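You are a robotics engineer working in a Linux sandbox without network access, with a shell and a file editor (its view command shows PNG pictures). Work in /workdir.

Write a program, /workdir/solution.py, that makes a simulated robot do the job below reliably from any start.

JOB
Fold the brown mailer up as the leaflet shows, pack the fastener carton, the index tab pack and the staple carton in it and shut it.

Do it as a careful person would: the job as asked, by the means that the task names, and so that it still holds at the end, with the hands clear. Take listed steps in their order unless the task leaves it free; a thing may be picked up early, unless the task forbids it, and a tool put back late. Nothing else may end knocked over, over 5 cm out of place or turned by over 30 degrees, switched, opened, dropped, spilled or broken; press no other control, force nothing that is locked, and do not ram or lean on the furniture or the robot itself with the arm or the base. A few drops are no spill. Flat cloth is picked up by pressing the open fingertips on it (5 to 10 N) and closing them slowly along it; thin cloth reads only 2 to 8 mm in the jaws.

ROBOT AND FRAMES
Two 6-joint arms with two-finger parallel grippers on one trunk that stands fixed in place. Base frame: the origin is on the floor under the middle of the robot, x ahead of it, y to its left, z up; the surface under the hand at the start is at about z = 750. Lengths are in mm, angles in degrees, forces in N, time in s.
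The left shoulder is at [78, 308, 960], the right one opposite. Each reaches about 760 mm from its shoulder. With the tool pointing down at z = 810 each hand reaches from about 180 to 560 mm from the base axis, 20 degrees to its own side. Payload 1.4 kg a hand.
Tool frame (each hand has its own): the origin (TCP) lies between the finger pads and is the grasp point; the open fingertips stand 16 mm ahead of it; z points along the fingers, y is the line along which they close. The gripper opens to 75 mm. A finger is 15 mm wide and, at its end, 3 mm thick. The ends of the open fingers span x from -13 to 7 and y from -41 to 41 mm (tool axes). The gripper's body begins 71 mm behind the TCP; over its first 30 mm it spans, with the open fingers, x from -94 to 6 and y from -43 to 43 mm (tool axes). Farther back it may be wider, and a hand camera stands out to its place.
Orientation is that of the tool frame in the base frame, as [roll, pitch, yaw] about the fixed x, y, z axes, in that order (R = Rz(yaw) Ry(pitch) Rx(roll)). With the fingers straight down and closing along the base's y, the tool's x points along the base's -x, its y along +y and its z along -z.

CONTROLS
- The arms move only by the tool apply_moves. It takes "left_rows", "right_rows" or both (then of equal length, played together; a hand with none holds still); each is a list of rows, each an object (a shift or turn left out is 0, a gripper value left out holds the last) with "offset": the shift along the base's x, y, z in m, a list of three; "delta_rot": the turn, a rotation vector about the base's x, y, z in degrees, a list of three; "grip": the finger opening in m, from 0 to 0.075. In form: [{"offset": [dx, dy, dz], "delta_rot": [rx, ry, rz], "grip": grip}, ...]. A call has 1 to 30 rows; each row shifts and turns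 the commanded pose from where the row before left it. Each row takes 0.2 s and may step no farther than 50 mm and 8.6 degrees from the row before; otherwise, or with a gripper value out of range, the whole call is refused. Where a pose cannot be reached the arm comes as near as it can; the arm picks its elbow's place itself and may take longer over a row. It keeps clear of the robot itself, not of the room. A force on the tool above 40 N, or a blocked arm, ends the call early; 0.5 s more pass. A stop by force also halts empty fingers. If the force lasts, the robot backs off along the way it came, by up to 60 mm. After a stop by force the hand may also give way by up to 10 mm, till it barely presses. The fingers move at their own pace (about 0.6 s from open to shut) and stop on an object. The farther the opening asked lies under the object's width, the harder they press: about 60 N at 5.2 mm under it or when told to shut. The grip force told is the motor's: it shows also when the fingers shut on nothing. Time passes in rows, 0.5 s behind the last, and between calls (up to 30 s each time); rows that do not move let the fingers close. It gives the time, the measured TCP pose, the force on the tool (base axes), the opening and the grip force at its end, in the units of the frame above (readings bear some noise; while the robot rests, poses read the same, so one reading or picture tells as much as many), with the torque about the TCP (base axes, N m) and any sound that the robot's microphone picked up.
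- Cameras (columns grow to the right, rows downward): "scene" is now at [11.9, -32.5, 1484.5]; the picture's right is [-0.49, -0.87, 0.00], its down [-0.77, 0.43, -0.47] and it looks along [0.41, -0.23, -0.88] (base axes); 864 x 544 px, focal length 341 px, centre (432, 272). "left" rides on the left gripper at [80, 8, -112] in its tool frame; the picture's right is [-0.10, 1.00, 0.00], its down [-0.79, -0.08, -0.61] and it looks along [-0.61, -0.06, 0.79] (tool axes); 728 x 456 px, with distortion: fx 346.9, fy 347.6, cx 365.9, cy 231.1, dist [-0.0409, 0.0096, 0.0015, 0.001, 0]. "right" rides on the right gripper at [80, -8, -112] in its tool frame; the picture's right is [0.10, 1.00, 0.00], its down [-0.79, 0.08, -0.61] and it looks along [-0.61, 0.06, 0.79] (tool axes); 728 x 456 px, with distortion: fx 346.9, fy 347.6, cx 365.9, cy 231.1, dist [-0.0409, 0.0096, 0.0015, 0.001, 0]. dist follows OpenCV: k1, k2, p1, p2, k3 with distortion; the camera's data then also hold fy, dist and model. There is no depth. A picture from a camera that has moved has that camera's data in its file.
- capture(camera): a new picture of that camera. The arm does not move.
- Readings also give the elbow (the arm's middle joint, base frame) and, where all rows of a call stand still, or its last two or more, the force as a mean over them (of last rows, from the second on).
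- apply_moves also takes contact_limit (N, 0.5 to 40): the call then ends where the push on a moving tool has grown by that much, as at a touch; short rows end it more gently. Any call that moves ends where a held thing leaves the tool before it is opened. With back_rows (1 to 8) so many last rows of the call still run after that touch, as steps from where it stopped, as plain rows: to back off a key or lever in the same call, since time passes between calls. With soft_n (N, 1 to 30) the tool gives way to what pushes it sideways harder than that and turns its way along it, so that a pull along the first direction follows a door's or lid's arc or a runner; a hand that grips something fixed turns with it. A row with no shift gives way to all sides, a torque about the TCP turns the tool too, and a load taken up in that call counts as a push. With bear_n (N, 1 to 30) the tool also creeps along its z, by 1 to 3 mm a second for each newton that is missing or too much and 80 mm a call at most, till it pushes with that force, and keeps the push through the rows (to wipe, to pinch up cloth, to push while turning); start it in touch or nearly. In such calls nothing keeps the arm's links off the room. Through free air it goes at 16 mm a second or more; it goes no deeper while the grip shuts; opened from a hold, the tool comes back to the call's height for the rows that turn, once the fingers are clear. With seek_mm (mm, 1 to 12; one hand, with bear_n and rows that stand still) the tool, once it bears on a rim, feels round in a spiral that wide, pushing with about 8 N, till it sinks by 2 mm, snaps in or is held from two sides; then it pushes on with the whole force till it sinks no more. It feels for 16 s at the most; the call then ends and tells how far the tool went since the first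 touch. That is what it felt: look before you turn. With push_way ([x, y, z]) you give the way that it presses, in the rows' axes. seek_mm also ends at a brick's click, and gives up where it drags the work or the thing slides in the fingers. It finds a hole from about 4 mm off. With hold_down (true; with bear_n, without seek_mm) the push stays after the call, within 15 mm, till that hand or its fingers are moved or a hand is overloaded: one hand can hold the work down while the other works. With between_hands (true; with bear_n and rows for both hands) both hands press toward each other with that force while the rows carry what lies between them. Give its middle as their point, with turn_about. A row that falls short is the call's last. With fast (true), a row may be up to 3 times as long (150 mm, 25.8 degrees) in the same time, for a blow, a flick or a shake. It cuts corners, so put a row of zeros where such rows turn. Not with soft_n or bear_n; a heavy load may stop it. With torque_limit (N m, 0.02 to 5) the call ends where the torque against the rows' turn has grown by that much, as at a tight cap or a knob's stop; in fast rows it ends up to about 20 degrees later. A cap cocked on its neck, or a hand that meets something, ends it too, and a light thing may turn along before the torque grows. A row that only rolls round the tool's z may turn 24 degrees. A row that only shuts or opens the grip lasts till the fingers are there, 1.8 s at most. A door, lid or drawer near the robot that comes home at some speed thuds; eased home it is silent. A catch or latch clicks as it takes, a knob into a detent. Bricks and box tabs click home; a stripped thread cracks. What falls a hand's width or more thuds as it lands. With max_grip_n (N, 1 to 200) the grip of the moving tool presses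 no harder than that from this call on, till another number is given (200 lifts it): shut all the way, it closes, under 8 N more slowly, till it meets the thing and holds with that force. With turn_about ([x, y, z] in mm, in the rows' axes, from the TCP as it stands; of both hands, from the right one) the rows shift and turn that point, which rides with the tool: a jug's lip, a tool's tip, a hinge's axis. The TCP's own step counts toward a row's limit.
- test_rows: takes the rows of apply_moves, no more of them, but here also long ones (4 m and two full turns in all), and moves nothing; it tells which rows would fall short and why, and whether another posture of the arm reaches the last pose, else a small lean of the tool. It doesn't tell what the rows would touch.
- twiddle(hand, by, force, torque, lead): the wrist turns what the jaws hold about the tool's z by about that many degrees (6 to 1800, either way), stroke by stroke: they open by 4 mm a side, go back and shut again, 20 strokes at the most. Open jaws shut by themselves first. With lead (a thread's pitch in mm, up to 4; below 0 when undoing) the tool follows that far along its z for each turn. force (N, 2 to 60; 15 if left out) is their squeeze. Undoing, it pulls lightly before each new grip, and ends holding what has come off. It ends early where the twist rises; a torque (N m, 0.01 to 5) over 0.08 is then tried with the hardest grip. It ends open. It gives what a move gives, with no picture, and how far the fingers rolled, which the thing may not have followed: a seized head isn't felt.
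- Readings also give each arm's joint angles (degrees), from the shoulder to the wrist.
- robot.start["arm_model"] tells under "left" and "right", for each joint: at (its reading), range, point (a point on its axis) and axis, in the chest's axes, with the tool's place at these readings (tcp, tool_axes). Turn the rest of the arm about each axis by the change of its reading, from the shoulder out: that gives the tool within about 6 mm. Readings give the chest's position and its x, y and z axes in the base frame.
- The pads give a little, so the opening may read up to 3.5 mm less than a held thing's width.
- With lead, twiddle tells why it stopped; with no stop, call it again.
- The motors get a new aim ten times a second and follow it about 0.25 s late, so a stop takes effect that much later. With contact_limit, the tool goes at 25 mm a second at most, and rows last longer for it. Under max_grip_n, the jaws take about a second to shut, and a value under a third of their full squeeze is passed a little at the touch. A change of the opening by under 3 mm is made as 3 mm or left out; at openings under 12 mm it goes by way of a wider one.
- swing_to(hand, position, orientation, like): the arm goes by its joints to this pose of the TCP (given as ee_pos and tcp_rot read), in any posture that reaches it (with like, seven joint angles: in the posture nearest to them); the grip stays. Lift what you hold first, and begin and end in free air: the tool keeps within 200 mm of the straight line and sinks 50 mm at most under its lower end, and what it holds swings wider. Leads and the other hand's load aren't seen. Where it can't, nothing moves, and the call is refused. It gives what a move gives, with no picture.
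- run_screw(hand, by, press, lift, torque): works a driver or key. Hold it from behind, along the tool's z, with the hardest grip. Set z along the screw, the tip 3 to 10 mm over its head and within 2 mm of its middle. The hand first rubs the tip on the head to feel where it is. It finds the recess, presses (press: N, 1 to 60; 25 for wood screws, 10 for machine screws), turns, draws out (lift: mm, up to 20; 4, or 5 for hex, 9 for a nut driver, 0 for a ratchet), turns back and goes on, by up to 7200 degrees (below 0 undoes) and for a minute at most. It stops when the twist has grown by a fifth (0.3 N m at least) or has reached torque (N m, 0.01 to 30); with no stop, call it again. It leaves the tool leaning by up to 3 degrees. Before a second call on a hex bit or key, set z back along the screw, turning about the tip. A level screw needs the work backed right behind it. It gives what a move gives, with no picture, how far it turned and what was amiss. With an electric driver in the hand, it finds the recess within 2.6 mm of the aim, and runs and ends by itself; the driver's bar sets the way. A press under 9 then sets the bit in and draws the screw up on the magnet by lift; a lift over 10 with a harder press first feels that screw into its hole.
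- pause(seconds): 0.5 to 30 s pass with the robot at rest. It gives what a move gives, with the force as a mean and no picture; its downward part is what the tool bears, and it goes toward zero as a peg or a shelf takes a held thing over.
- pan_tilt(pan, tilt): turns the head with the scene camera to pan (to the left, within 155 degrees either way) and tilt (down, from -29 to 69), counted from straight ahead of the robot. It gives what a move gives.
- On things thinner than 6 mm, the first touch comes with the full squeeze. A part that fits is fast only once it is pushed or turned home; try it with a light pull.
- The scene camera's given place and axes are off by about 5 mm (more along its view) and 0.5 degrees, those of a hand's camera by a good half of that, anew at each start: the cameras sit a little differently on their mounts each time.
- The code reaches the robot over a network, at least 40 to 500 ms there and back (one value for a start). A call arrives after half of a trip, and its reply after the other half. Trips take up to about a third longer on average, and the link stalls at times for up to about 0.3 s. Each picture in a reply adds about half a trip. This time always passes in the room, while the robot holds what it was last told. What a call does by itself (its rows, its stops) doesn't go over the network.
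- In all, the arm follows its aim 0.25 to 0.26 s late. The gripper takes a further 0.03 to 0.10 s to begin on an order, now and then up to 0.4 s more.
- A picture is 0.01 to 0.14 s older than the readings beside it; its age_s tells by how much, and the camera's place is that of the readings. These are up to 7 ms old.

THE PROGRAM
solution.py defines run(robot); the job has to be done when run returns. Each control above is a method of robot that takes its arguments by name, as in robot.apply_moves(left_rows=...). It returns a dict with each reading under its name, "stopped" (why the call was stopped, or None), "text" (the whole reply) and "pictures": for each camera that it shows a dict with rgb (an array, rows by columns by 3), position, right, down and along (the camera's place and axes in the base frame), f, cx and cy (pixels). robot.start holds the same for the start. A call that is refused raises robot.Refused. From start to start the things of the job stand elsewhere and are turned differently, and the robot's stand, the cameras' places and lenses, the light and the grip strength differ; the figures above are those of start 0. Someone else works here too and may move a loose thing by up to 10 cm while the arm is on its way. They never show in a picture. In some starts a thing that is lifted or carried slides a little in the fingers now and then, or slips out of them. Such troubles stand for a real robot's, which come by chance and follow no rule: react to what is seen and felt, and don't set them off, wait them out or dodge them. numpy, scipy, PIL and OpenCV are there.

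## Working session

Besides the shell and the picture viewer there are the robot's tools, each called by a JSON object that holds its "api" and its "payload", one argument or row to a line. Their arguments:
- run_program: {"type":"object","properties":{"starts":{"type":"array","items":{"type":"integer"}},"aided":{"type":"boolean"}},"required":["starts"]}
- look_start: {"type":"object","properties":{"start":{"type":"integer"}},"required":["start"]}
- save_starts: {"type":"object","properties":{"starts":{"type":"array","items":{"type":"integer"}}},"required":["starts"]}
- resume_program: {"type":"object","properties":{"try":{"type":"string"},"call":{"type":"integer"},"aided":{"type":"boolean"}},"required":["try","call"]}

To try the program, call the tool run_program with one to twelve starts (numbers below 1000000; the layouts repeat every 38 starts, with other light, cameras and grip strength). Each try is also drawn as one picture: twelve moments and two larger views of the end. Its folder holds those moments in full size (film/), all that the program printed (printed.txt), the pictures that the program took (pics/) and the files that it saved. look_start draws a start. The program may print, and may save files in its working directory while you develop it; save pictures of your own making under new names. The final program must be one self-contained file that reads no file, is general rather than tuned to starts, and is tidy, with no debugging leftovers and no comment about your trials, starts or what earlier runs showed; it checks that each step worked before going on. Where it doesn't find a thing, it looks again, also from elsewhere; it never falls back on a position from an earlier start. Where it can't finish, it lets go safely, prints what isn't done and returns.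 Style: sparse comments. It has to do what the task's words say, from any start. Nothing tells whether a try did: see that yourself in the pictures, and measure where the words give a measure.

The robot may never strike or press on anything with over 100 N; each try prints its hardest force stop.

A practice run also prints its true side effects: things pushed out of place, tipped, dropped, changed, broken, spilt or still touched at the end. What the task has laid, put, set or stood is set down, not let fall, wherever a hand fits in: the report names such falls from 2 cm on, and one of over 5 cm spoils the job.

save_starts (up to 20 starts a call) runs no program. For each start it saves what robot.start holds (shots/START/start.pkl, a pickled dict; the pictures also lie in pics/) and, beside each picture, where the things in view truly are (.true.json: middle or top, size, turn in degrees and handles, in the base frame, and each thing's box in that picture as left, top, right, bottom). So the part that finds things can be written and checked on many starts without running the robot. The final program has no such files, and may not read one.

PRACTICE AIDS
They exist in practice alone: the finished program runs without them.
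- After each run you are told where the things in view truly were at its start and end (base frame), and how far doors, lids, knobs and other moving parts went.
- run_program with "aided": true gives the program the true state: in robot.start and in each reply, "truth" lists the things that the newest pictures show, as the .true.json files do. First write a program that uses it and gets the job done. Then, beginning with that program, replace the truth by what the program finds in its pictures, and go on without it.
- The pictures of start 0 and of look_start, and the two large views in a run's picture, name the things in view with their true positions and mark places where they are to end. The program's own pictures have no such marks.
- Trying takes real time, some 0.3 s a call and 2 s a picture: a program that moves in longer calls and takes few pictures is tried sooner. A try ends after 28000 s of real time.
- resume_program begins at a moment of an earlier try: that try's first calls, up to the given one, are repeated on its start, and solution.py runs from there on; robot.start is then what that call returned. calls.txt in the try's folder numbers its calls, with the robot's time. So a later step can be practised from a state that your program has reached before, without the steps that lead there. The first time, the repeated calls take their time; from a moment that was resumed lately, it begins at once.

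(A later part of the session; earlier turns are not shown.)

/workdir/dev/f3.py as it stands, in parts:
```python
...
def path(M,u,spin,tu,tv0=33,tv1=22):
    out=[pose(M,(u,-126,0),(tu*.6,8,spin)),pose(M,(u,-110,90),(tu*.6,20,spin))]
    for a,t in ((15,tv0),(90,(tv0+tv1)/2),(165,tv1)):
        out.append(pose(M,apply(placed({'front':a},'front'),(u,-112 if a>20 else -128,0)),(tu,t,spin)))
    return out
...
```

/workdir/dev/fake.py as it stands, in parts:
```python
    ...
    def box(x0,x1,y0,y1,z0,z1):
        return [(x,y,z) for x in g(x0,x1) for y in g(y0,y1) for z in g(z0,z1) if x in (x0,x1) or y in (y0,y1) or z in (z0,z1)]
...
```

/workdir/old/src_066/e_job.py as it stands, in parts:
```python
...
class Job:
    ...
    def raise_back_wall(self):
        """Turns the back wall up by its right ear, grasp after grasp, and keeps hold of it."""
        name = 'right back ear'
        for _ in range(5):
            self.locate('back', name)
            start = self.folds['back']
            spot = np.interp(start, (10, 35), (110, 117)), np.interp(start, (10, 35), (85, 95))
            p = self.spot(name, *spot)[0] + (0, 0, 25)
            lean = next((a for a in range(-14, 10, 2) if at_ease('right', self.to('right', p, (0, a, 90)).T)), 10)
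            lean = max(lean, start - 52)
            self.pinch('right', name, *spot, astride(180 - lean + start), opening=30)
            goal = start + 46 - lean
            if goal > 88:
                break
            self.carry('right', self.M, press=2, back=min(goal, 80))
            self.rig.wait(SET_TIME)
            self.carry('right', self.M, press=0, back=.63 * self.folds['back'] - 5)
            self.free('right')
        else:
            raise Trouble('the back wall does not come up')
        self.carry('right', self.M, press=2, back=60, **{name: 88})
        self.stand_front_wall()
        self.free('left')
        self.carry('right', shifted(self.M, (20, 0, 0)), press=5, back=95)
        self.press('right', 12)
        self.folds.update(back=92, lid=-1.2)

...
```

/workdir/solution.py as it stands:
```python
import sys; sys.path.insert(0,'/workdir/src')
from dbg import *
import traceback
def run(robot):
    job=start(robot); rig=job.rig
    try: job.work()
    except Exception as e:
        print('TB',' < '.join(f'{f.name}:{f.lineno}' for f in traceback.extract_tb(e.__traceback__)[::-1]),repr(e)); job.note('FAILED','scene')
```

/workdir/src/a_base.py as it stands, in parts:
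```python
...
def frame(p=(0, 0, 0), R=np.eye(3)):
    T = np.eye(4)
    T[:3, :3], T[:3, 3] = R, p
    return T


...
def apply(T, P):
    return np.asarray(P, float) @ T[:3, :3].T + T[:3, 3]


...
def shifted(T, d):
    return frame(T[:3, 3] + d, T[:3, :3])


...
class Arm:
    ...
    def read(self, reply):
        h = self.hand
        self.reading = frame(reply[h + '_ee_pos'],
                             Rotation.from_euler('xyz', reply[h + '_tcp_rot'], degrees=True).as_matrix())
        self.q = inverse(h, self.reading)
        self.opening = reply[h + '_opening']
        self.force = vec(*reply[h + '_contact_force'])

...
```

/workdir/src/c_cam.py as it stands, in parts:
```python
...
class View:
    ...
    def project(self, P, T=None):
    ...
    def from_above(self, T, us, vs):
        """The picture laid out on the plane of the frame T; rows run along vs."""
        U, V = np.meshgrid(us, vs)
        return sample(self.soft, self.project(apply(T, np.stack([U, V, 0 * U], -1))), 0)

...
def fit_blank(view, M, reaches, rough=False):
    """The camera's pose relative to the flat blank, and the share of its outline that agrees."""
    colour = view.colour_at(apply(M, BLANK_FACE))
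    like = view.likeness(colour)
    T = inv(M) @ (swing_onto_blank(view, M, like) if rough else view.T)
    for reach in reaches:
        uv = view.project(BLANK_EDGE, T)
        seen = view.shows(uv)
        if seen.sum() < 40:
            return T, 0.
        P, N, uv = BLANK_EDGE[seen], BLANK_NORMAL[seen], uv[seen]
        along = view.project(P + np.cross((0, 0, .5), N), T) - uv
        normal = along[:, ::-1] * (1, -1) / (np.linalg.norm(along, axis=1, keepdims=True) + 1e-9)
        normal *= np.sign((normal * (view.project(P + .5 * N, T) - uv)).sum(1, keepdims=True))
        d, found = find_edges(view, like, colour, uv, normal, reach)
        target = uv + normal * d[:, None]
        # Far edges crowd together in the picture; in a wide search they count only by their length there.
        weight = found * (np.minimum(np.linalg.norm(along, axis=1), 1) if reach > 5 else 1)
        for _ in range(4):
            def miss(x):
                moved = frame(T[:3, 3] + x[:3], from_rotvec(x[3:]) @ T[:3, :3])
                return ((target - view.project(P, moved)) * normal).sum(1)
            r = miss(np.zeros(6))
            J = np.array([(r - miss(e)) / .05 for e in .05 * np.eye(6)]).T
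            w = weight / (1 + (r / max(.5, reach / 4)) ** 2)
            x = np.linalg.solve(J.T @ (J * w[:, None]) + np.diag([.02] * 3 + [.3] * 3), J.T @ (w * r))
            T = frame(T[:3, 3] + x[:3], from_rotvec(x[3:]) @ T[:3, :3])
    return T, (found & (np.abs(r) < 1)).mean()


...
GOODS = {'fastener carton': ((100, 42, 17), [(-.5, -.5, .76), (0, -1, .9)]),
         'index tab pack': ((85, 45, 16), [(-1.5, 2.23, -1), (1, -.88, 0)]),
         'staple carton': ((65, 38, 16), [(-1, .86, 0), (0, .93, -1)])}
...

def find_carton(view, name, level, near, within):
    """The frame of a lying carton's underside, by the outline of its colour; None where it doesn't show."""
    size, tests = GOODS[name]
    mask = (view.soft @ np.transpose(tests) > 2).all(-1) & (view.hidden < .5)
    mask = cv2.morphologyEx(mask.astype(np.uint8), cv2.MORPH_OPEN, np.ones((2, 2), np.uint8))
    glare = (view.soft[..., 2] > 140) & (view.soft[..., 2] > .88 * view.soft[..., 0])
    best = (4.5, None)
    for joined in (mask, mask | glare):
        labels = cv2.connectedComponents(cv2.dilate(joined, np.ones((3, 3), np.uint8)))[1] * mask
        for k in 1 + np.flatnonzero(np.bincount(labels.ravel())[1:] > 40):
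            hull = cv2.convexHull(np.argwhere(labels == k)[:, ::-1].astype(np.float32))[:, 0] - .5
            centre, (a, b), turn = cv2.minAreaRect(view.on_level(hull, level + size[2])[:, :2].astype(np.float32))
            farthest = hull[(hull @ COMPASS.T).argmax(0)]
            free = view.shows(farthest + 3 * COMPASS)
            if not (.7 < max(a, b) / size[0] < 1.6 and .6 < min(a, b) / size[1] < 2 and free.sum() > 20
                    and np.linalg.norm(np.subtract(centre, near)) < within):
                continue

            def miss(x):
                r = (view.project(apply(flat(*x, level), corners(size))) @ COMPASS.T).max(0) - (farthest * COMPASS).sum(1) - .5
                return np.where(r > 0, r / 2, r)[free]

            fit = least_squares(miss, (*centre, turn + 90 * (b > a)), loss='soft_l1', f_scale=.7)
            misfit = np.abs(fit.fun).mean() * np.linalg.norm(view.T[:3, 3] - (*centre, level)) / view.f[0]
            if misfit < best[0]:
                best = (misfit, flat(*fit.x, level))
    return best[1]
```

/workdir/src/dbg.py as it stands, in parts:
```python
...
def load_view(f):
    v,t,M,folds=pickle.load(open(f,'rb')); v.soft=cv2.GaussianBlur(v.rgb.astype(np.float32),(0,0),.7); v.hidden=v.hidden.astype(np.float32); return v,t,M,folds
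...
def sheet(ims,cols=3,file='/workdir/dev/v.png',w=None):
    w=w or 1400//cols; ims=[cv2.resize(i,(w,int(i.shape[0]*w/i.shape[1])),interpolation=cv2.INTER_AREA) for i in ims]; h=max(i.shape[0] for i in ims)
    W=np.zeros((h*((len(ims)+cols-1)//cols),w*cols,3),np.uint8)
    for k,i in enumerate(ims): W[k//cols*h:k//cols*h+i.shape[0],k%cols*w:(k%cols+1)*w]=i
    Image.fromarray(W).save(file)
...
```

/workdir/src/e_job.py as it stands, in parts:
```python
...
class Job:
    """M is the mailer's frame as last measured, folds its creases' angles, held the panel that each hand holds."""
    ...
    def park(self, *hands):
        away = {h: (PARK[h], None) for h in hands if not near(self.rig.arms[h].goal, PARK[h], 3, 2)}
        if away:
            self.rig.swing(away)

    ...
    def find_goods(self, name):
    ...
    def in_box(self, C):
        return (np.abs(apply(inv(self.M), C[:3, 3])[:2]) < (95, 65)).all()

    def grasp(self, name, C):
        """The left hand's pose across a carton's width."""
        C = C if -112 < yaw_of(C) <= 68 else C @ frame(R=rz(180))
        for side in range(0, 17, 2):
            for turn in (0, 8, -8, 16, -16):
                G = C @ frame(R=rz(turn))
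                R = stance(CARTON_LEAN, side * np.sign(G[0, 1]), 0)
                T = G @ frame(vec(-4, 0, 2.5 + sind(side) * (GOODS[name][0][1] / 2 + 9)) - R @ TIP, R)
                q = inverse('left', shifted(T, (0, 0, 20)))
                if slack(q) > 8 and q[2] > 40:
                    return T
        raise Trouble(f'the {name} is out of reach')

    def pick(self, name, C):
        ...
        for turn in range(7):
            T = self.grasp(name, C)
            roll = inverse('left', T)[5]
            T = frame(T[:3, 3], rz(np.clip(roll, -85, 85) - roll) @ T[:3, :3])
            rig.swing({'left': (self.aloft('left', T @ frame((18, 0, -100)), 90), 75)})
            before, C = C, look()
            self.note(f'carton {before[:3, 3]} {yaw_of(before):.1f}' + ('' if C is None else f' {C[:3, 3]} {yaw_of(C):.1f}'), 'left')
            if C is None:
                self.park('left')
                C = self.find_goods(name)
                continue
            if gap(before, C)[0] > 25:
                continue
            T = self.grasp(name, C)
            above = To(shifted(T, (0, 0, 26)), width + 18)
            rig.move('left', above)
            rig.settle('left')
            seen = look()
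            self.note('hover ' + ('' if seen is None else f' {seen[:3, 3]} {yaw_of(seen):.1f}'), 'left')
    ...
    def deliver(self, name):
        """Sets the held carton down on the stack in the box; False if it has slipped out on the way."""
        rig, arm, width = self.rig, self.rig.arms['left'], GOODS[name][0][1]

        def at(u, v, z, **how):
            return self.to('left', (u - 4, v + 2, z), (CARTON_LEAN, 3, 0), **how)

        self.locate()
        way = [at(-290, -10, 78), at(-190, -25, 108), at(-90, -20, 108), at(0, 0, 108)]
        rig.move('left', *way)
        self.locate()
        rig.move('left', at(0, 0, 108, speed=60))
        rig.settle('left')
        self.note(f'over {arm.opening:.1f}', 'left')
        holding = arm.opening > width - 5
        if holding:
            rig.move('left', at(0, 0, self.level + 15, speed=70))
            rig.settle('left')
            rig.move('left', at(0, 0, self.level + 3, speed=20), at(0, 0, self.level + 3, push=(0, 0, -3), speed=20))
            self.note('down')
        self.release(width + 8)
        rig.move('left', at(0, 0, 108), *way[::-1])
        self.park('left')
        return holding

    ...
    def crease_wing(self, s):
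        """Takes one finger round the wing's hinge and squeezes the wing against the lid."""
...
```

```bash
cd /workdir && cat dev/build.py; python3 dev/dry.py 2>&1 | grep -ciE "trouble|error|traceback"; python3 dev/build.py; wc solution.py; head -24 solution.py; echo ...; grep -nE "note|print|open\(|pickle|truth|import " solution.py; echo; grep -nE "^\s*#|  # " solution.py | grep -v -- "-----"; python3 - <<'E'
import ast,re
s=open('/workdir/solution.py').read(); t=ast.parse(s)
names=[n.name for n in ast.walk(t) if isinstance(n,(ast.FunctionDef,ast.ClassDef))]+[x.id for n in t.body if isinstance(n,ast.Assign) for tg in n.targets for x in ast.walk(tg) if isinstance(x,ast.Name)]
print('unused:',[n for n in set(names) if len(re.findall(r'\b'+n+r'\b',s))<2])
for f in ast.walk(t):
    if isinstance(f,ast.FunctionDef):
        st={x.id for x in ast.walk(f) if isinstance(x,ast.Name) and isinstance(x.ctx,ast.Store)}|{a.arg for a in f.args.args}
        ld={x.id for x in ast.walk(f) if isinstance(x,ast.Name) and isinstance(x.ctx,ast.Load)}
        u=st-ld-{'_','self'}
        if u: print(f.name,f.lineno,u)
attrs=set(re.findall(r'self\.(\w+)\s*(?:,|=[^=])',s))
print('attrs once:',[a for a in attrs if len(re.findall(r'\.'+a+r'\b',s))<2]); print(max(map(len,s.split('\n'))))
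E
```

```text
"""Concatenates src/*.py into one self-contained file."""
import re,sys
out=[]
for f in ('a_base','b_box','c_cam','d_rig','e_job'):
    s=open(f'/workdir/src/{f}.py').read()
    s=re.sub(r'^from [a-e]_\w+ import \*\n+','',s)
    s=re.sub(r'^ *self\.note\(.*\)\n','',s,flags=re.M)
    s=re.sub(r'^ *self\.force = .*\n','',s,flags=re.M)
    out.append(s.strip('\n')+'\n')
text='\n\n'.join(out)
assert 'note(' not in text
compile(text,'solution.py','exec')
open(sys.argv[1] if len(sys.argv)>1 else '/workdir/solution.py','w').write(text)
print(len(text.split('\n')),'lines')
0
1912 lines
 1911 11126 87626 solution.py
import re
from contextlib import suppress
from functools import partial

import numpy as np
import cv2
from scipy.optimize import least_squares
from scipy.spatial.transform import Rotation

HANDS = ('left', 'right')
TABLE = 750.0
CARD = 2.7


class Trouble(Exception):
    """A step did not work."""


# ---------------------------------------------------------------- geometry

def vec(*a):
    return np.array(a, float)


...
1:import re
2:from contextlib import suppress
3:from functools import partial
5:import numpy as np
6:import cv2
7:from scipy.optimize import least_squares
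8:from scipy.spatial.transform import Rotation
1897:                print(f'Trouble with {what}: {trouble}.')
1905:                print('Not done: ' + ', '.join(what for what, *_ in steps[k:]) + '.')
1907:        print('The mailer is folded, packed and shut.')

111:# Sections of a finger: z, x of its back edge, thickness. Its straight edge lies at x = 6.5.
257:# Its frame: u to the right, v to the back, the origin under the middle of its base.
258:# The base's own fold is how far it is tipped up about its back crease.
505:        # Far edges crowd together in the picture; in a wide search they count only by their length there.
695:# Each carton's size, and sums of red, green and blue that are positive for its colour.
961:# Where the mailer is put for each stage, so that both arms reach what they need.
1250:        # Left alone, the blank tips up rather than lift its lid off the table.
1260:            # Where the wall leans in, its ears dip as they swing and catch on the side walls.
1541:        # Aiming past upright keeps the outer wall from falling back; the inner wall would then drag the ears in.
1549:        # The wall may stop the hand here; the squeeze then shows whether it is in place.
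1569:            # Squeezed too high up, the tabs jam on the floor.
1831:            # From here on the push would slide the box, so the right hand's shut fingers back it up.
unused: []
attrs once: ['shut_lid', 'fold_left_side', 'crease_flap', 'fold_right_side', 'crease_front_wall']
131
```

```bash
cd /workdir && ls runs/066_start93/ | grep -E "over|_(429|43[0-9]|46[0-9]|51[4-9]|52[0-9])_" | grep pkl | tr '\n' ' '; python3 -c "
import sys,glob; sys.path.insert(0,'src')
from dbg import *
ims=[]
for f in ('runs/066_start93/v_484_over_left.pkl','runs/073_start112/v_500_over_left.pkl'):
    v,t,M,folds=load_view(f); ims.append(v.rgb)
    print(find_carton(v,'index tab pack',TABLE+CARD+17,M[:2,3],90), t.get('index tab pack',{}).get('centre'))
for r in ('073_start112',):
    fs=[f for f in sorted(glob.glob(f'runs/{r}/v_*_located_scene.pkl')) if 445<int(f.split('_')[-3])<545]
    print(fs)
    for f in (fs[0],fs[-1]):
        v,t,M,folds=load_view(f); c=v.project(apply(M,vec(0,0,40))).ravel().astype(int)
        ims.append(cv2.resize(v.rgb[c[1]-60:c[1]+60,c[0]-96:c[0]+96],None,fx=4,fy=4,interpolation=cv2.INTER_CUBIC))
sheet(ims,2)
"
```

```text
v_360_hover_left.pkl v_373_over_left.pkl v_389_hover_left.pkl v_400_over_left.pkl v_412_hover_left.pkl v_424_over_left.pkl v_433_located_scene.pkl v_438_carton_left.pkl v_444_hover_left.pkl v_456_over_left.pkl v_463_located_scene.pkl v_468_carton_left.pkl v_473_hover_left.pkl v_484_over_left.pkl v_498_hover_left.pkl v_509_over_left.pkl v_518_located_scene.pkl v_527_located_scene.pkl None [380.0, -131.0, 778.0]
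[[  -0.3   -0.9    0.   381.2]
 [   0.9   -0.3    0.  -146.9]
 [   0.     0.     1.   769.7]
 [   0.     0.     0.     1. ]] [369.0, -130.0, 778.0]
['runs/073_start112/v_459_located_scene.pkl', 'runs/073_start112/v_461_located_scene.pkl', 'runs/073_start112/v_474_located_scene.pkl', 'runs/073_start112/v_493_located_scene.pkl', 'runs/073_start112/v_495_located_scene.pkl', 'runs/073_start112/v_519_located_scene.pkl', 'runs/073_start112/v_521_located_scene.pkl', 'runs/073_start112/v_532_located_scene.pkl', 'runs/073_start112/v_541_located_scene.pkl']
```

View /workdir/dev/v.png

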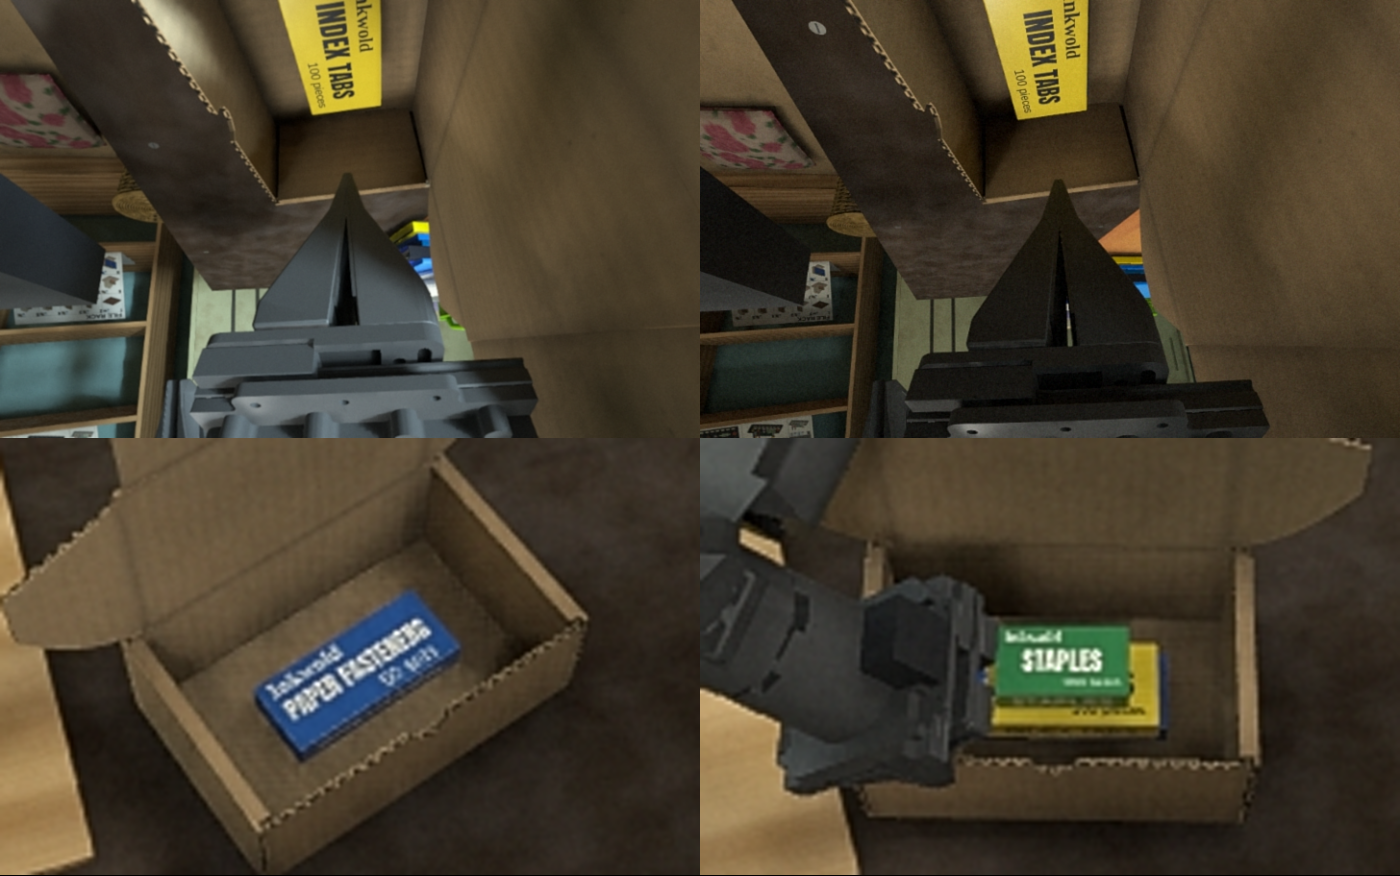

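```bash
cd /workdir && cat > dev/pk.py <<'E'
import sys,glob; sys.path.insert(0,'src')
from dbg import *
def share(v,M,name,level):
    size,tests=GOODS[name]
    top=v.from_above(M@frame((0,0,level+size[2])),np.arange(-80,81.),np.arange(-52,53.))
    return (top@np.transpose(tests)>2).all(-1).sum()/(size[0]*size[1])
pos={n:[] for n in GOODS}; neg={n:[] for n in GOODS}
for d in sorted(glob.glob('runs/066_*')+glob.glob('runs/069_*')+glob.glob('runs/073_*')):
    ck={int(a):int(b) for a,b in re.findall(r'checkpoint s(\d+) at call (\d+)',open(d+'/out.txt').read())}
    if 11 not in ck: continue
    fs=sorted((int(f.split('_')[-3]),f) for f in glob.glob(d+'/v_*_located_scene.pkl'))
    level=CARD
    for k,name in enumerate(GOODS):
        v,t,M,_=load_view(next(f for n,f in fs if n>ck[9+k])); pos[name].append(share(v,M,name,level))
        v,t,M,_=load_view(next(f for n,f in fs if n>ck[8+k])); neg[name].append(share(v,M,name,level))
        level+=GOODS[name][0][2]
np.set_printoptions(precision=2)
for n in GOODS: print(n,len(pos[n]),np.sort(pos[n])[:6],np.sort(neg[n])[-4:])
E
python3 dev/pk.py; cat dev/dry.py | head -60
```

```text
fastener carton 33 [0.55 0.56 0.56 0.6  0.61 0.61] [0. 0. 0. 0.]
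index tab pack 33 [0.81 0.93 0.95 0.98 0.99 1.  ] [0. 0. 0. 0.]
staple carton 33 [0.83 0.85 0.85 0.87 0.88 0.9 ] [0. 0. 0. 0.]
import sys; sys.path.insert(0,'/workdir/dev'); sys.path.insert(0,'/workdir/src')
from fake import *
import e_job
class R(FakeRig):
    def play(self,paths):
        for h,p in paths.items():
            for r in p:
                q=inverse(h,r.T)
                if slack(q)<-1: print('UNREACH',h,r.T[:3,3],q)
        super().play(paths)
        for h,a in self.arms.items():
            a.opening=a.grip if a.grip>0 else (job.thick if h==job.hand or job.hand is None else a.opening)
class J(Job):
    thick=2.5; hand=None
    def note(self,tag,*c,view=None): self.rig.rows=[]; print(tag,end='; ')
    def locate(self,*a,**k): pass
    def ease_back_wall(self): pass
    def picture(self): return None
    def peel(self,u): self.rig.arms['right'].point=vec(6,20,16); self.over('right',self.to('right',(u,-134,0),(6,6,-6),40)); self.folds['back']=8
    def roll_side(self,s):
        self.thick=9; super().roll_side(s)
    def seat_wall(self,h,sq,v,c):
        super().seat_wall(h,sq,v,c); self.rig.clicks+=2*(v==28)
    def find_goods(self,n): self.thick=GOODS[n][0][1]; return flat(400,190,88,758)
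    def crease_wing(self,s): self.thick=2.5; super().crease_wing(s)
job=J(R()); job.M=job.home=flat(385,-232,-52)
e_job.find_carton=lambda *a: flat(400,190,88,758); R.look=lambda s,n: None
for w,st,d in job.steps()[1:]:
    print('\n##',w); st(); print(job.held)
job.back_off()
```

```bash
cd /workdir && python3 - <<'E'
p='src/e_job.py'; s=open(p).read()
for old,new in (
('''    def grasp(self, name, C):
''','''    def shows_inside(self, name):
        """Whether a carton's colour shows on the stack in the box."""
        size = GOODS[name][0]
        level = shifted(self.M, (0, 0, self.level + size[2]))
        top = self.rig.look('scene').from_above(level, np.arange(-80., 81), np.arange(-52., 53))
        return coloured(top, name).sum() > .15 * size[0] * size[1]

    def grasp(self, name, C):
'''),
('''"""Sets the held carton down on the stack in the box; False if it has slipped out on the way."""''',
 '''"""Sets the held carton down on the stack in the box, unless it has slipped out on the way."""'''),
('''        holding = arm.opening > width - 5
        if holding:
''','''        if arm.opening > width - 5:
'''),
('''        self.park('left')
        return holding
''','''        self.park('left')
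'''),
('''        for _ in range(4):
            C = self.find_goods(name)
            if not self.in_box(C):
                self.pick(name, C)
            if self.in_box(C) or self.deliver(name):
                self.level += GOODS[name][0][2]
                return
''','''        for _ in range(5):
            C = None if self.shows_inside(name) else self.find_goods(name)
            if C is None or self.in_box(C):
                self.level += GOODS[name][0][2]
                return
            self.pick(name, C)
            self.deliver(name)
'''),
):
    assert s.count(old)==1,old
    s=s.replace(old,new)
open(p,'w').write(s)
p='src/c_cam.py'; s=open(p).read()
for old,new in (
('''def find_carton(view''','''def coloured(rgb, name):
    return (rgb @ np.transpose(GOODS[name][1]) > 2).all(-1)


def find_carton(view'''),
('''    size, tests = GOODS[name]
    mask = (view.soft @ np.transpose(tests) > 2).all(-1) & (view.hidden < .5)
''','''    size = GOODS[name][0]
    mask = coloured(view.soft, name) & (view.hidden < .5)
'''),
):
    assert s.count(old)==1,old
    s=s.replace(old,new)
open(p,'w').write(s)
p='dev/dry.py'; s=open(p).read()
s=s.replace("    def crease_wing(self,s): self.thick","    got=set()\n    def shows_inside(self,n): return n in self.got\n    def deliver(self,n): super().deliver(n); self.got.add(n)\n    def crease_wing(self,s): self.thick")
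open(p,'w').write(s)
E
python3 dev/dry.py 2>&1 | grep -E "^##|rror|UNREACH|Trouble" | tr '\n' ' '; python3 dev/build.py; python3 - <<'E'
import sys,glob; sys.path.insert(0,'/workdir/src')
from dbg import *
class R: 
    def look(s,n): return v
j=Job(R())
v,t,j.M,_=load_view('/workdir/runs/073_start112/v_459_located_scene.pkl'); print([j.shows_inside(n) for n in GOODS], find_carton(v,'staple carton',758,(430,50),450) is not None)
v,t,j.M,_=load_view('/workdir/runs/073_start112/v_532_located_scene.pkl'); j.level=CARD+33; print(j.shows_inside('staple carton'))
E
rm -rf old/src_074; cp -r src old/src_074; cp solution.py old/solution_074.py
```

```text
## the front wall ## the left back ear ## the left front ear ## the right front ear ## the right back ear ## the back wall and the left side ## the right side ## packing the fastener carton ## packing the index tab pack ## packing the staple carton ## the right wing ## the tuck flap ## the left wing ## shutting the lid 1921 lines
[np.True_, np.False_, np.False_] True
True
```

{"api": "run_program", "payload": {
  "starts": [200,201,202,203,204,205,206,207,208,209,210,211]
}}

```text
start 200: the program ran to its end; ended at 1023 s after 506 calls; force stops 0; side effects: none; picture: runs/074_start200/film.png
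truly, at the start (base frame, mm): brown mailer middle [385.0, -183.0, 751.0], turned -72.0 degrees; fastener carton middle [339.0, 251.0, 766.0], turned -95.0 degrees; brown mailer inside top [388.0, -182.0, 753.0], turned -72.0 degrees; index tab pack middle [424.0, 249.0, 766.0], turned -91.0 degrees; staple carton middle [509.0, 247.0, 766.0], turned -88.0 degrees; brown mailer left front ear middle [263.0, -101.0, 751.0], turned to -0.0 degrees (shut 90.0, open 0.0); brown mailer front wall middle [297.0, -212.0, 751.0], turned to 0.0 degrees (shut 90.0, open 0.0); brown mailer left outer wall middle [345.0, -62.0, 751.0], turned to -0.0 degrees (shut 90.0, open 0.0); brown mailer left wall top middle [333.0, -26.0, 751.0], turned to 0.0 degrees (shut 90.0, open 0.0); brown mailer left inner wall middle [322.0, 10.0, 751.0], turned to 0.0 degrees (shut 90.0, open 0.0); brown mailer left back ear middle [435.0, -46.0, 751.0], turned to 0.0 degrees (shut 90.0, open 0.0); brown mailer back wall middle [472.0, -155.0, 751.0], turned to -0.0 degrees (shut 90.0, open 0.0); brown mailer right front ear middle [334.0, -321.0, 751.0], turned to -0.0 degrees (shut 90.0, open 0.0); goods board middle [424.0, 249.0, 754.0], turned -91.0 degrees; brown mailer right outer wall middle [424.0, -305.0, 751.0], turned to -0.0 degrees (shut 90.0, open 0.0); brown mailer right back ear middle [506.0, -265.0, 751.0], turned to 0.0 degrees (shut 90.0, open 0.0)
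truly, at the end (base frame, mm): brown mailer middle [415.0, -113.0, 751.0], turned -83.0 degrees; brown mailer inside top [419.0, -112.0, 753.0], turned -83.0 degrees; staple carton middle [419.0, -115.0, 794.0], turned -81.0 degrees; goods board middle [424.0, 249.0, 754.0], turned -91.0 degrees; brown mailer right front ear middle [395.0, -206.0, 785.0], turned to 89.5 degrees (shut 90.0, open 0.0); brown mailer right wall top middle [427.0, -202.0, 821.0], turned to 83.3 degrees (shut 90.0, open 0.0); brown mailer right outer wall middle [427.0, -205.0, 786.0], turned to 89.6 degrees (shut 90.0, open 0.0); brown mailer right inner wall middle [426.0, -198.0, 787.0], turned to 96.1 degrees (shut 90.0, open 0.0); cleaning drawer middle [363.0, -550.0, 637.0], slid to 0.0 (shut 0.0, open 270.0); brown mailer right lid wing middle [426.0, -190.0, 793.0], turned to 97.7 degrees (shut 90.0, open 0.0); brown mailer front wall middle [358.0, -120.0, 786.0], turned to 89.3 degrees (shut 90.0, open 0.0); stationery drawer middle [364.0, 250.0, 637.0], slid to 0.0 (shut 0.0, open 270.0); brown mailer lid middle [415.0, -113.0, 818.0], turned to 91.3 degrees (shut 90.0, open 0.0); dusting cloth middle [633.0, -618.0, 833.0], its own corners [[761.0, -602.0, 825.0], [750.0, -587.0, 830.0], [752.0, -584.0, 836.0], [751.0, -610.0, 841.0]], 27% lying open; brown mailer back wall middle [472.0, -105.0, 786.0], turned to 91.1 degrees (shut 90.0, open 0.0)
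truly, parts that move: brown mailer left front ear turns from 90 (shut) to 0 (open) degrees: -0 at the start, -58 to 157.2 on the way, 89.7 at the end; brown mailer front wall turns from 90 (shut) to 0 (open) degrees: 0 at the start, -0.1 to 155 on the way, 89.3 at the end; brown mailer left outer wall turns from 90 (shut) to 0 (open) degrees: -0 at the start, -1.3 to 90.4 on the way, 89.6 at the end; brown mailer left wall top turns from 90 (shut) to 0 (open) degrees: 0 at the start, -0.1 to 98.4 on the way, 84.1 at the end; brown mailer left inner wall turns from 90 (shut) to 0 (open) degrees: 0 at the start, 0 to 109.5 on the way, 95.3 at the end; brown mailer left back ear turns from 90 (shut) to 0 (open) degrees: 0 at the start, -0.3 to 161.8 on the way, 89.5 at the end; brown mailer back wall turns from 90 (shut) to 0 (open) degrees: -0 at the start, -0 to 91.1 on the way, 91.1 at the end; brown mailer right front ear turns from 90 (shut) to 0 (open) degrees: -0 at the start, -52.2 to 160.5 on the way, 89.5 at the end
The mailer is folded, packed and shut.

start 201: the program ran to its end; ended at 1051 s after 532 calls; force stops 0; side effects: none; picture: runs/074_start201/film.png
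truly, at the start (base frame, mm): brown mailer middle [436.0, -132.0, 751.0], turned -90.0 degrees; fastener carton middle [390.0, 290.0, 766.0], turned -93.0 degrees; brown mailer inside top [440.0, -132.0, 753.0], turned -90.0 degrees; index tab pack middle [475.0, 290.0, 766.0], turned -90.0 degrees; staple carton middle [560.0, 290.0, 766.0], turned -87.0 degrees; brown mailer left front ear middle [345.0, -16.0, 751.0], turned to -0.0 degrees (shut 90.0, open 0.0); brown mailer front wall middle [344.0, -132.0, 751.0], turned to 0.0 degrees (shut 90.0, open 0.0); brown mailer left outer wall middle [435.0, -4.0, 751.0], turned to -0.0 degrees (shut 90.0, open 0.0); brown mailer left wall top middle [435.0, 34.0, 751.0], turned to 0.0 degrees (shut 90.0, open 0.0); brown mailer right front ear middle [345.0, -247.0, 751.0], turned to -0.0 degrees (shut 90.0, open 0.0); brown mailer left inner wall middle [435.0, 71.0, 751.0], turned to 0.0 degrees (shut 90.0, open 0.0); brown mailer right outer wall middle [436.0, -260.0, 751.0], turned to -0.0 degrees (shut 90.0, open 0.0); brown mailer left back ear middle [526.0, -16.0, 751.0], turned to 0.0 degrees (shut 90.0, open 0.0); brown mailer back wall middle [528.0, -131.0, 751.0], turned to -0.0 degrees (shut 90.0, open 0.0); brown mailer right wall top middle [436.0, -297.0, 751.0], turned to 0.0 degrees (shut 90.0, open 0.0); brown mailer right back ear middle [526.0, -247.0, 751.0], turned to 0.0 degrees (shut 90.0, open 0.0)
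truly, at the end (base frame, mm): brown mailer middle [403.0, -96.0, 751.0], turned -80.0 degrees; staple carton middle [409.0, -98.0, 794.0], turned -78.0 degrees; brown mailer right front ear middle [387.0, -190.0, 785.0], turned to 89.5 degrees (shut 90.0, open 0.0); brown mailer right wall top middle [418.0, -184.0, 821.0], turned to 83.7 degrees (shut 90.0, open 0.0); brown mailer right outer wall middle [419.0, -188.0, 786.0], turned to 89.6 degrees (shut 90.0, open 0.0); brown mailer right inner wall middle [418.0, -181.0, 787.0], turned to 95.6 degrees (shut 90.0, open 0.0); brown mailer right lid wing middle [418.0, -172.0, 793.0], turned to 99.6 degrees (shut 90.0, open 0.0); goods board middle [475.0, 290.0, 754.0], turned -90.0 degrees; cleaning drawer middle [413.0, -500.0, 637.0], slid to 0.0 (shut 0.0, open 270.0); brown mailer front wall middle [346.0, -105.0, 786.0], turned to 89.3 degrees (shut 90.0, open 0.0); brown mailer lid middle [403.0, -96.0, 818.0], turned to 91.3 degrees (shut 90.0, open 0.0); stationery drawer middle [414.0, 300.0, 637.0], slid to 0.0 (shut 0.0, open 270.0); brown mailer back wall middle [459.0, -86.0, 786.0], turned to 91.1 degrees (shut 90.0, open 0.0)
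truly, parts that move: brown mailer left front ear turns from 90 (shut) to 0 (open) degrees: -0 at the start, -55.7 to 161.9 on the way, 89.8 at the end; brown mailer front wall turns from 90 (shut) to 0 (open) degrees: 0 at the start, -0.4 to 154.3 on the way, 89.3 at the end; brown mailer left outer wall turns from 90 (shut) to 0 (open) degrees: -0 at the start, -1.8 to 90.5 on the way, 89.6 at the end; brown mailer left wall top turns from 90 (shut) to 0 (open) degrees: 0 at the start, -0.7 to 97.4 on the way, 85 at the end; brown mailer right front ear turns from 90 (shut) to 0 (open) degrees: -0 at the start, -51 to 160.3 on the way, 89.5 at the end; brown mailer left inner wall turns from 90 (shut) to 0 (open) degrees: 0 at the start, -0.6 to 109.9 on the way, 94.3 at the end; brown mailer right outer wall turns from 90 (shut) to 0 (open) degrees: -0 at the start, -0 to 90.5 on the way, 89.6 at the end; brown mailer left back ear turns from 90 (shut) to 0 (open) degrees: 0 at the start, -0.2 to 162.4 on the way, 89.5 at the end
The mailer is folded, packed and shut.

start 202: the program ran to its end; ended at 1043 s after 532 calls; force stops 0; side effects: none; picture: runs/074_start202/film.png
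truly, at the start (base frame, mm): brown mailer middle [417.0, -171.0, 751.0], turned -93.0 degrees; fastener carton middle [340.0, 190.0, 766.0], turned -93.0 degrees; brown mailer inside top [421.0, -171.0, 753.0], turned -93.0 degrees; index tab pack middle [425.0, 190.0, 766.0], turned -90.0 degrees; staple carton middle [510.0, 190.0, 766.0], turned -87.0 degrees; brown mailer front wall middle [325.0, -165.0, 751.0], turned to 0.0 degrees (shut 90.0, open 0.0); brown mailer left front ear middle [333.0, -50.0, 751.0], turned to -0.0 degrees (shut 90.0, open 0.0); brown mailer right front ear middle [319.0, -281.0, 751.0], turned to -0.0 degrees (shut 90.0, open 0.0); brown mailer left outer wall middle [424.0, -43.0, 751.0], turned to -0.0 degrees (shut 90.0, open 0.0); brown mailer left wall top middle [427.0, -5.0, 751.0], turned to 0.0 degrees (shut 90.0, open 0.0); brown mailer right outer wall middle [409.0, -298.0, 751.0], turned to -0.0 degrees (shut 90.0, open 0.0); brown mailer back wall middle [509.0, -176.0, 751.0], turned to -0.0 degrees (shut 90.0, open 0.0); brown mailer left inner wall middle [429.0, 32.0, 751.0], turned to 0.0 degrees (shut 90.0, open 0.0); brown mailer right wall top middle [407.0, -336.0, 751.0], turned to 0.0 degrees (shut 90.0, open 0.0); brown mailer left back ear middle [514.0, -61.0, 751.0], turned to 0.0 degrees (shut 90.0, open 0.0); brown mailer right back ear middle [500.0, -291.0, 751.0], turned to 0.0 degrees (shut 90.0, open 0.0)
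truly, at the end (base frame, mm): brown mailer middle [387.0, -107.0, 751.0], turned -82.0 degrees; staple carton middle [387.0, -114.0, 794.0], turned -81.0 degrees; brown mailer right front ear middle [368.0, -201.0, 785.0], turned to 89.5 degrees (shut 90.0, open 0.0); brown mailer right wall top middle [400.0, -196.0, 821.0], turned to 82.8 degrees (shut 90.0, open 0.0); brown mailer right outer wall middle [400.0, -199.0, 786.0], turned to 89.6 degrees (shut 90.0, open 0.0); brown mailer right inner wall middle [399.0, -192.0, 787.0], turned to 96.5 degrees (shut 90.0, open 0.0); brown mailer right lid wing middle [400.0, -185.0, 793.0], turned to 96.4 degrees (shut 90.0, open 0.0); cleaning drawer middle [363.0, -600.0, 637.0], slid to 0.0 (shut 0.0, open 270.0); goods board middle [425.0, 190.0, 754.0], turned -90.0 degrees; brown mailer front wall middle [329.0, -115.0, 786.0], turned to 89.3 degrees (shut 90.0, open 0.0); brown mailer lid middle [387.0, -107.0, 818.0], turned to 91.3 degrees (shut 90.0, open 0.0); stationery drawer middle [364.0, 200.0, 637.0], slid to 0.0 (shut 0.0, open 270.0); brown mailer back wall middle [443.0, -99.0, 786.0], turned to 91.1 degrees (shut 90.0, open 0.0)
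truly, parts that move: brown mailer front wall turns from 90 (shut) to 0 (open) degrees: 0 at the start, 0 to 154.4 on the way, 89.3 at the end; brown mailer left front ear turns from 90 (shut) to 0 (open) degrees: -0 at the start, -56 to 157.3 on the way, 89.5 at the end; brown mailer right front ear turns from 90 (shut) to 0 (open) degrees: -0 at the start, -50.4 to 163.5 on the way, 89.5 at the end; brown mailer left outer wall turns from 90 (shut) to 0 (open) degrees: -0 at the start, -0.7 to 90.4 on the way, 89.6 at the end; brown mailer left wall top turns from 90 (shut) to 0 (open) degrees: 0 at the start, 0 to 98 on the way, 86.8 at the end; brown mailer right outer wall turns from 90 (shut) to 0 (open) degrees: -0 at the start, -0.1 to 90.4 on the way, 89.6 at the end; brown mailer back wall turns from 90 (shut) to 0 (open) degrees: -0 at the start, -0 to 91.7 on the way, 91.1 at the end; brown mailer left inner wall turns from 90 (shut) to 0 (open) degrees: 0 at the start, 0 to 101.8 on the way, 92.5 at the end
The mailer is folded, packed and shut.

start 203: the program ran to its end; ended at 1029 s after 539 calls; force stops 0; side effects: none; picture: runs/074_start203/film.png
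truly, at the start (base frame, mm): brown mailer middle [356.0, -57.0, 751.0], turned -102.0 degrees; fastener carton middle [348.0, 295.0, 766.0], turned -94.0 degrees; brown mailer inside top [360.0, -58.0, 753.0], turned -102.0 degrees; index tab pack middle [433.0, 294.0, 766.0], turned -90.0 degrees; staple carton middle [518.0, 294.0, 766.0], turned -87.0 degrees; brown mailer front wall middle [266.0, -38.0, 751.0], turned to 0.0 degrees (shut 90.0, open 0.0); brown mailer right front ear middle [244.0, -152.0, 751.0], turned to -0.0 degrees (shut 90.0, open 0.0); brown mailer right outer wall middle [330.0, -182.0, 751.0], turned to -0.0 degrees (shut 90.0, open 0.0); brown mailer left front ear middle [291.0, 75.0, 751.0], turned to -0.0 degrees (shut 90.0, open 0.0); brown mailer right wall top middle [323.0, -219.0, 751.0], turned to 0.0 degrees (shut 90.0, open 0.0); brown mailer left outer wall middle [382.0, 69.0, 751.0], turned to -0.0 degrees (shut 90.0, open 0.0); brown mailer back wall middle [446.0, -75.0, 751.0], turned to -0.0 degrees (shut 90.0, open 0.0); brown mailer right back ear middle [422.0, -188.0, 751.0], turned to 0.0 degrees (shut 90.0, open 0.0); brown mailer right inner wall middle [315.0, -256.0, 751.0], turned to 0.0 degrees (shut 90.0, open 0.0); brown mailer left wall top middle [389.0, 106.0, 751.0], turned to 0.0 degrees (shut 90.0, open 0.0); brown mailer left back ear middle [468.0, 38.0, 751.0], turned to 0.0 degrees (shut 90.0, open 0.0)
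truly, at the end (base frame, mm): brown mailer middle [422.0, -95.0, 751.0], turned -80.0 degrees; brown mailer inside top [426.0, -94.0, 753.0], turned -80.0 degrees; staple carton middle [424.0, -106.0, 794.0], turned -79.0 degrees; goods board middle [433.0, 294.0, 754.0], turned -90.0 degrees; brown mailer right front ear middle [406.0, -189.0, 785.0], turned to 89.5 degrees (shut 90.0, open 0.0); brown mailer right wall top middle [437.0, -184.0, 821.0], turned to 82.3 degrees (shut 90.0, open 0.0); cleaning drawer middle [364.0, -500.0, 637.0], slid to 0.0 (shut 0.0, open 270.0); brown mailer right outer wall middle [438.0, -187.0, 786.0], turned to 89.7 degrees (shut 90.0, open 0.0); brown mailer right inner wall middle [437.0, -180.0, 787.0], turned to 97.1 degrees (shut 90.0, open 0.0); brown mailer right lid wing middle [437.0, -173.0, 793.0], turned to 96.8 degrees (shut 90.0, open 0.0); stationery drawer middle [364.0, 300.0, 637.0], slid to 0.0 (shut 0.0, open 270.0); brown mailer front wall middle [365.0, -105.0, 786.0], turned to 89.3 degrees (shut 90.0, open 0.0); dusting cloth middle [633.0, -568.0, 833.0], its own corners [[761.0, -551.0, 825.0], [750.0, -537.0, 830.0], [752.0, -534.0, 836.0], [752.0, -560.0, 841.0]], 27% lying open; brown mailer lid middle [422.0, -95.0, 818.0], turned to 91.3 degrees (shut 90.0, open 0.0); brown mailer back wall middle [478.0, -85.0, 786.0], turned to 91.1 degrees (shut 90.0, open 0.0)
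truly, parts that move: brown mailer front wall turns from 90 (shut) to 0 (open) degrees: 0 at the start, -0.1 to 154.5 on the way, 89.3 at the end; brown mailer right front ear turns from 90 (shut) to 0 (open) degrees: -0 at the start, -52 to 160.3 on the way, 89.5 at the end; brown mailer right outer wall turns from 90 (shut) to 0 (open) degrees: -0 at the start, -0 to 90.4 on the way, 89.7 at the end; brown mailer left front ear turns from 90 (shut) to 0 (open) degrees: -0 at the start, -56.4 to 160 on the way, 89.9 at the end; brown mailer right wall top turns from 90 (shut) to 0 (open) degrees: 0 at the start, -0.1 to 98 on the way, 82.3 at the end; brown mailer left outer wall turns from 90 (shut) to 0 (open) degrees: -0 at the start, -0.3 to 90.5 on the way, 89.6 at the end; brown mailer back wall turns from 90 (shut) to 0 (open) degrees: -0 at the start, -0 to 92.4 on the way, 91.1 at the end; brown mailer right back ear turns from 90 (shut) to 0 (open) degrees: 0 at the start, -0.9 to 157.2 on the way, 89.5 at the end
The mailer is folded, packed and shut.

start 204: the program ran to its end; ended at 1495 s after 693 calls; force stops 1, the hardest at 40 N; side effects: none; picture: runs/074_start204/film.png
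truly, at the start (base frame, mm): brown mailer middle [411.0, -272.0, 751.0], turned -90.0 degrees; fastener carton middle [340.0, 90.0, 766.0], turned -93.0 degrees; brown mailer inside top [415.0, -272.0, 753.0], turned -90.0 degrees; index tab pack middle [425.0, 90.0, 766.0], turned -90.0 degrees; staple carton middle [510.0, 90.0, 766.0], turned -87.0 degrees; brown mailer front wall middle [320.0, -272.0, 751.0], turned to 0.0 degrees (shut 90.0, open 0.0); brown mailer left front ear middle [321.0, -157.0, 751.0], turned to -0.0 degrees (shut 90.0, open 0.0); brown mailer left outer wall middle [411.0, -144.0, 751.0], turned to -0.0 degrees (shut 90.0, open 0.0); brown mailer left wall top middle [411.0, -106.0, 751.0], turned to 0.0 degrees (shut 90.0, open 0.0); brown mailer left inner wall middle [411.0, -69.0, 751.0], turned to 0.0 degrees (shut 90.0, open 0.0); brown mailer right front ear middle [321.0, -388.0, 751.0], turned to -0.0 degrees (shut 90.0, open 0.0); brown mailer left back ear middle [502.0, -157.0, 751.0], turned to 0.0 degrees (shut 90.0, open 0.0); brown mailer back wall middle [503.0, -272.0, 751.0], turned to -0.0 degrees (shut 90.0, open 0.0); brown mailer right outer wall middle [411.0, -400.0, 751.0], turned to -0.0 degrees (shut 90.0, open 0.0); brown mailer right wall top middle [411.0, -438.0, 751.0], turned to 0.0 degrees (shut 90.0, open 0.0); brown mailer right back ear middle [502.0, -388.0, 751.0], turned to 0.0 degrees (shut 90.0, open 0.0)
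truly, at the end (base frame, mm): brown mailer middle [412.0, -105.0, 751.0], turned -83.0 degrees; staple carton middle [410.0, -105.0, 794.0], turned -83.0 degrees; brown mailer right front ear middle [392.0, -198.0, 785.0], turned to 89.5 degrees (shut 90.0, open 0.0); brown mailer right wall top middle [424.0, -194.0, 821.0], turned to 84.9 degrees (shut 90.0, open 0.0); brown mailer right outer wall middle [424.0, -197.0, 786.0], turned to 89.6 degrees (shut 90.0, open 0.0); brown mailer right inner wall middle [423.0, -190.0, 787.0], turned to 94.5 degrees (shut 90.0, open 0.0); brown mailer right lid wing middle [423.0, -181.0, 793.0], turned to 100.5 degrees (shut 90.0, open 0.0); brown mailer front wall middle [355.0, -112.0, 786.0], turned to 89.3 degrees (shut 90.0, open 0.0); brown mailer lid middle [413.0, -104.0, 818.0], turned to 91.3 degrees (shut 90.0, open 0.0); cleaning drawer middle [363.0, -700.0, 637.0], slid to 0.0 (shut 0.0, open 270.0); goods board middle [425.0, 89.0, 754.0], turned -90.0 degrees; brown mailer back wall middle [469.0, -97.0, 786.0], turned to 91.1 degrees (shut 90.0, open 0.0); index card middle [660.0, 420.0, 751.0], turned -87.0 degrees
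truly, parts that move: brown mailer front wall turns from 90 (shut) to 0 (open) degrees: 0 at the start, -0.7 to 153.9 on the way, 89.3 at the end; brown mailer left front ear turns from 90 (shut) to 0 (open) degrees: -0 at the start, -54.5 to 158.2 on the way, 89.5 at the end; brown mailer left outer wall turns from 90 (shut) to 0 (open) degrees: -0 at the start, -1 to 90.4 on the way, 89.6 at the end; brown mailer left wall top turns from 90 (shut) to 0 (open) degrees: 0 at the start, 0 to 97.9 on the way, 84.1 at the end; brown mailer left inner wall turns from 90 (shut) to 0 (open) degrees: 0 at the start, -0.1 to 109.7 on the way, 95.3 at the end; brown mailer right front ear turns from 90 (shut) to 0 (open) degrees: -0 at the start, -49.5 to 167.4 on the way, 89.5 at the end; brown mailer left back ear turns from 90 (shut) to 0 (open) degrees: 0 at the start, -0.4 to 159.5 on the way, 89.5 at the end; brown mailer back wall turns from 90 (shut) to 0 (open) degrees: -0 at the start, -0 to 91.1 on the way, 91.1 at the end
Trouble with the front wall: the card does not come off the table.
Trouble with the front wall: stopped in row 20 (left hand): the force on the tool passed its limit at 40 N (the readings are from after the stop); the commanded pose is now the measured one.
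Trouble with the left front ear: the front is not between the fingers.
Trouble with the left front ear: the front is not between the fingers.
The mailer is folded, packed and shut.

start 205: the program ran to its end; ended at 605 s after 299 calls; force stops 0; side effects: none; picture: runs/074_start205/film.png
truly, at the start (base frame, mm): brown mailer middle [376.0, -211.0, 751.0], turned -39.0 degrees; fastener carton middle [290.0, 140.0, 766.0], turned -93.0 degrees; brown mailer inside top [379.0, -207.0, 753.0], turned -39.0 degrees; index tab pack middle [375.0, 140.0, 766.0], turned -90.0 degrees; staple carton middle [460.0, 140.0, 766.0], turned -87.0 degrees; goods board middle [375.0, 140.0, 754.0], turned -90.0 degrees; brown mailer left outer wall middle [277.0, -130.0, 751.0], turned to -0.0 degrees (shut 90.0, open 0.0); brown mailer left lid wing middle [408.0, -1.0, 751.0], turned to 0.0 degrees (shut 90.0, open 0.0); brown mailer left wall top middle [248.0, -106.0, 751.0], turned to 0.0 degrees (shut 90.0, open 0.0); brown mailer left back ear middle [344.0, -67.0, 751.0], turned to 0.0 degrees (shut 90.0, open 0.0); brown mailer left front ear middle [230.0, -208.0, 751.0], turned to -0.0 degrees (shut 90.0, open 0.0); brown mailer left inner wall middle [219.0, -83.0, 751.0], turned to 0.0 degrees (shut 90.0, open 0.0); brown mailer back wall middle [435.0, -139.0, 751.0], turned to -0.0 degrees (shut 90.0, open 0.0); brown mailer front wall middle [319.0, -282.0, 751.0], turned to 0.0 degrees (shut 90.0, open 0.0); brown mailer lid middle [491.0, -69.0, 751.0], turned to 0.0 degrees (shut 90.0, open 0.0); brown mailer tuck flap middle [546.0, -1.0, 751.0], turned to -0.0 degrees (shut 90.0, open 0.0)
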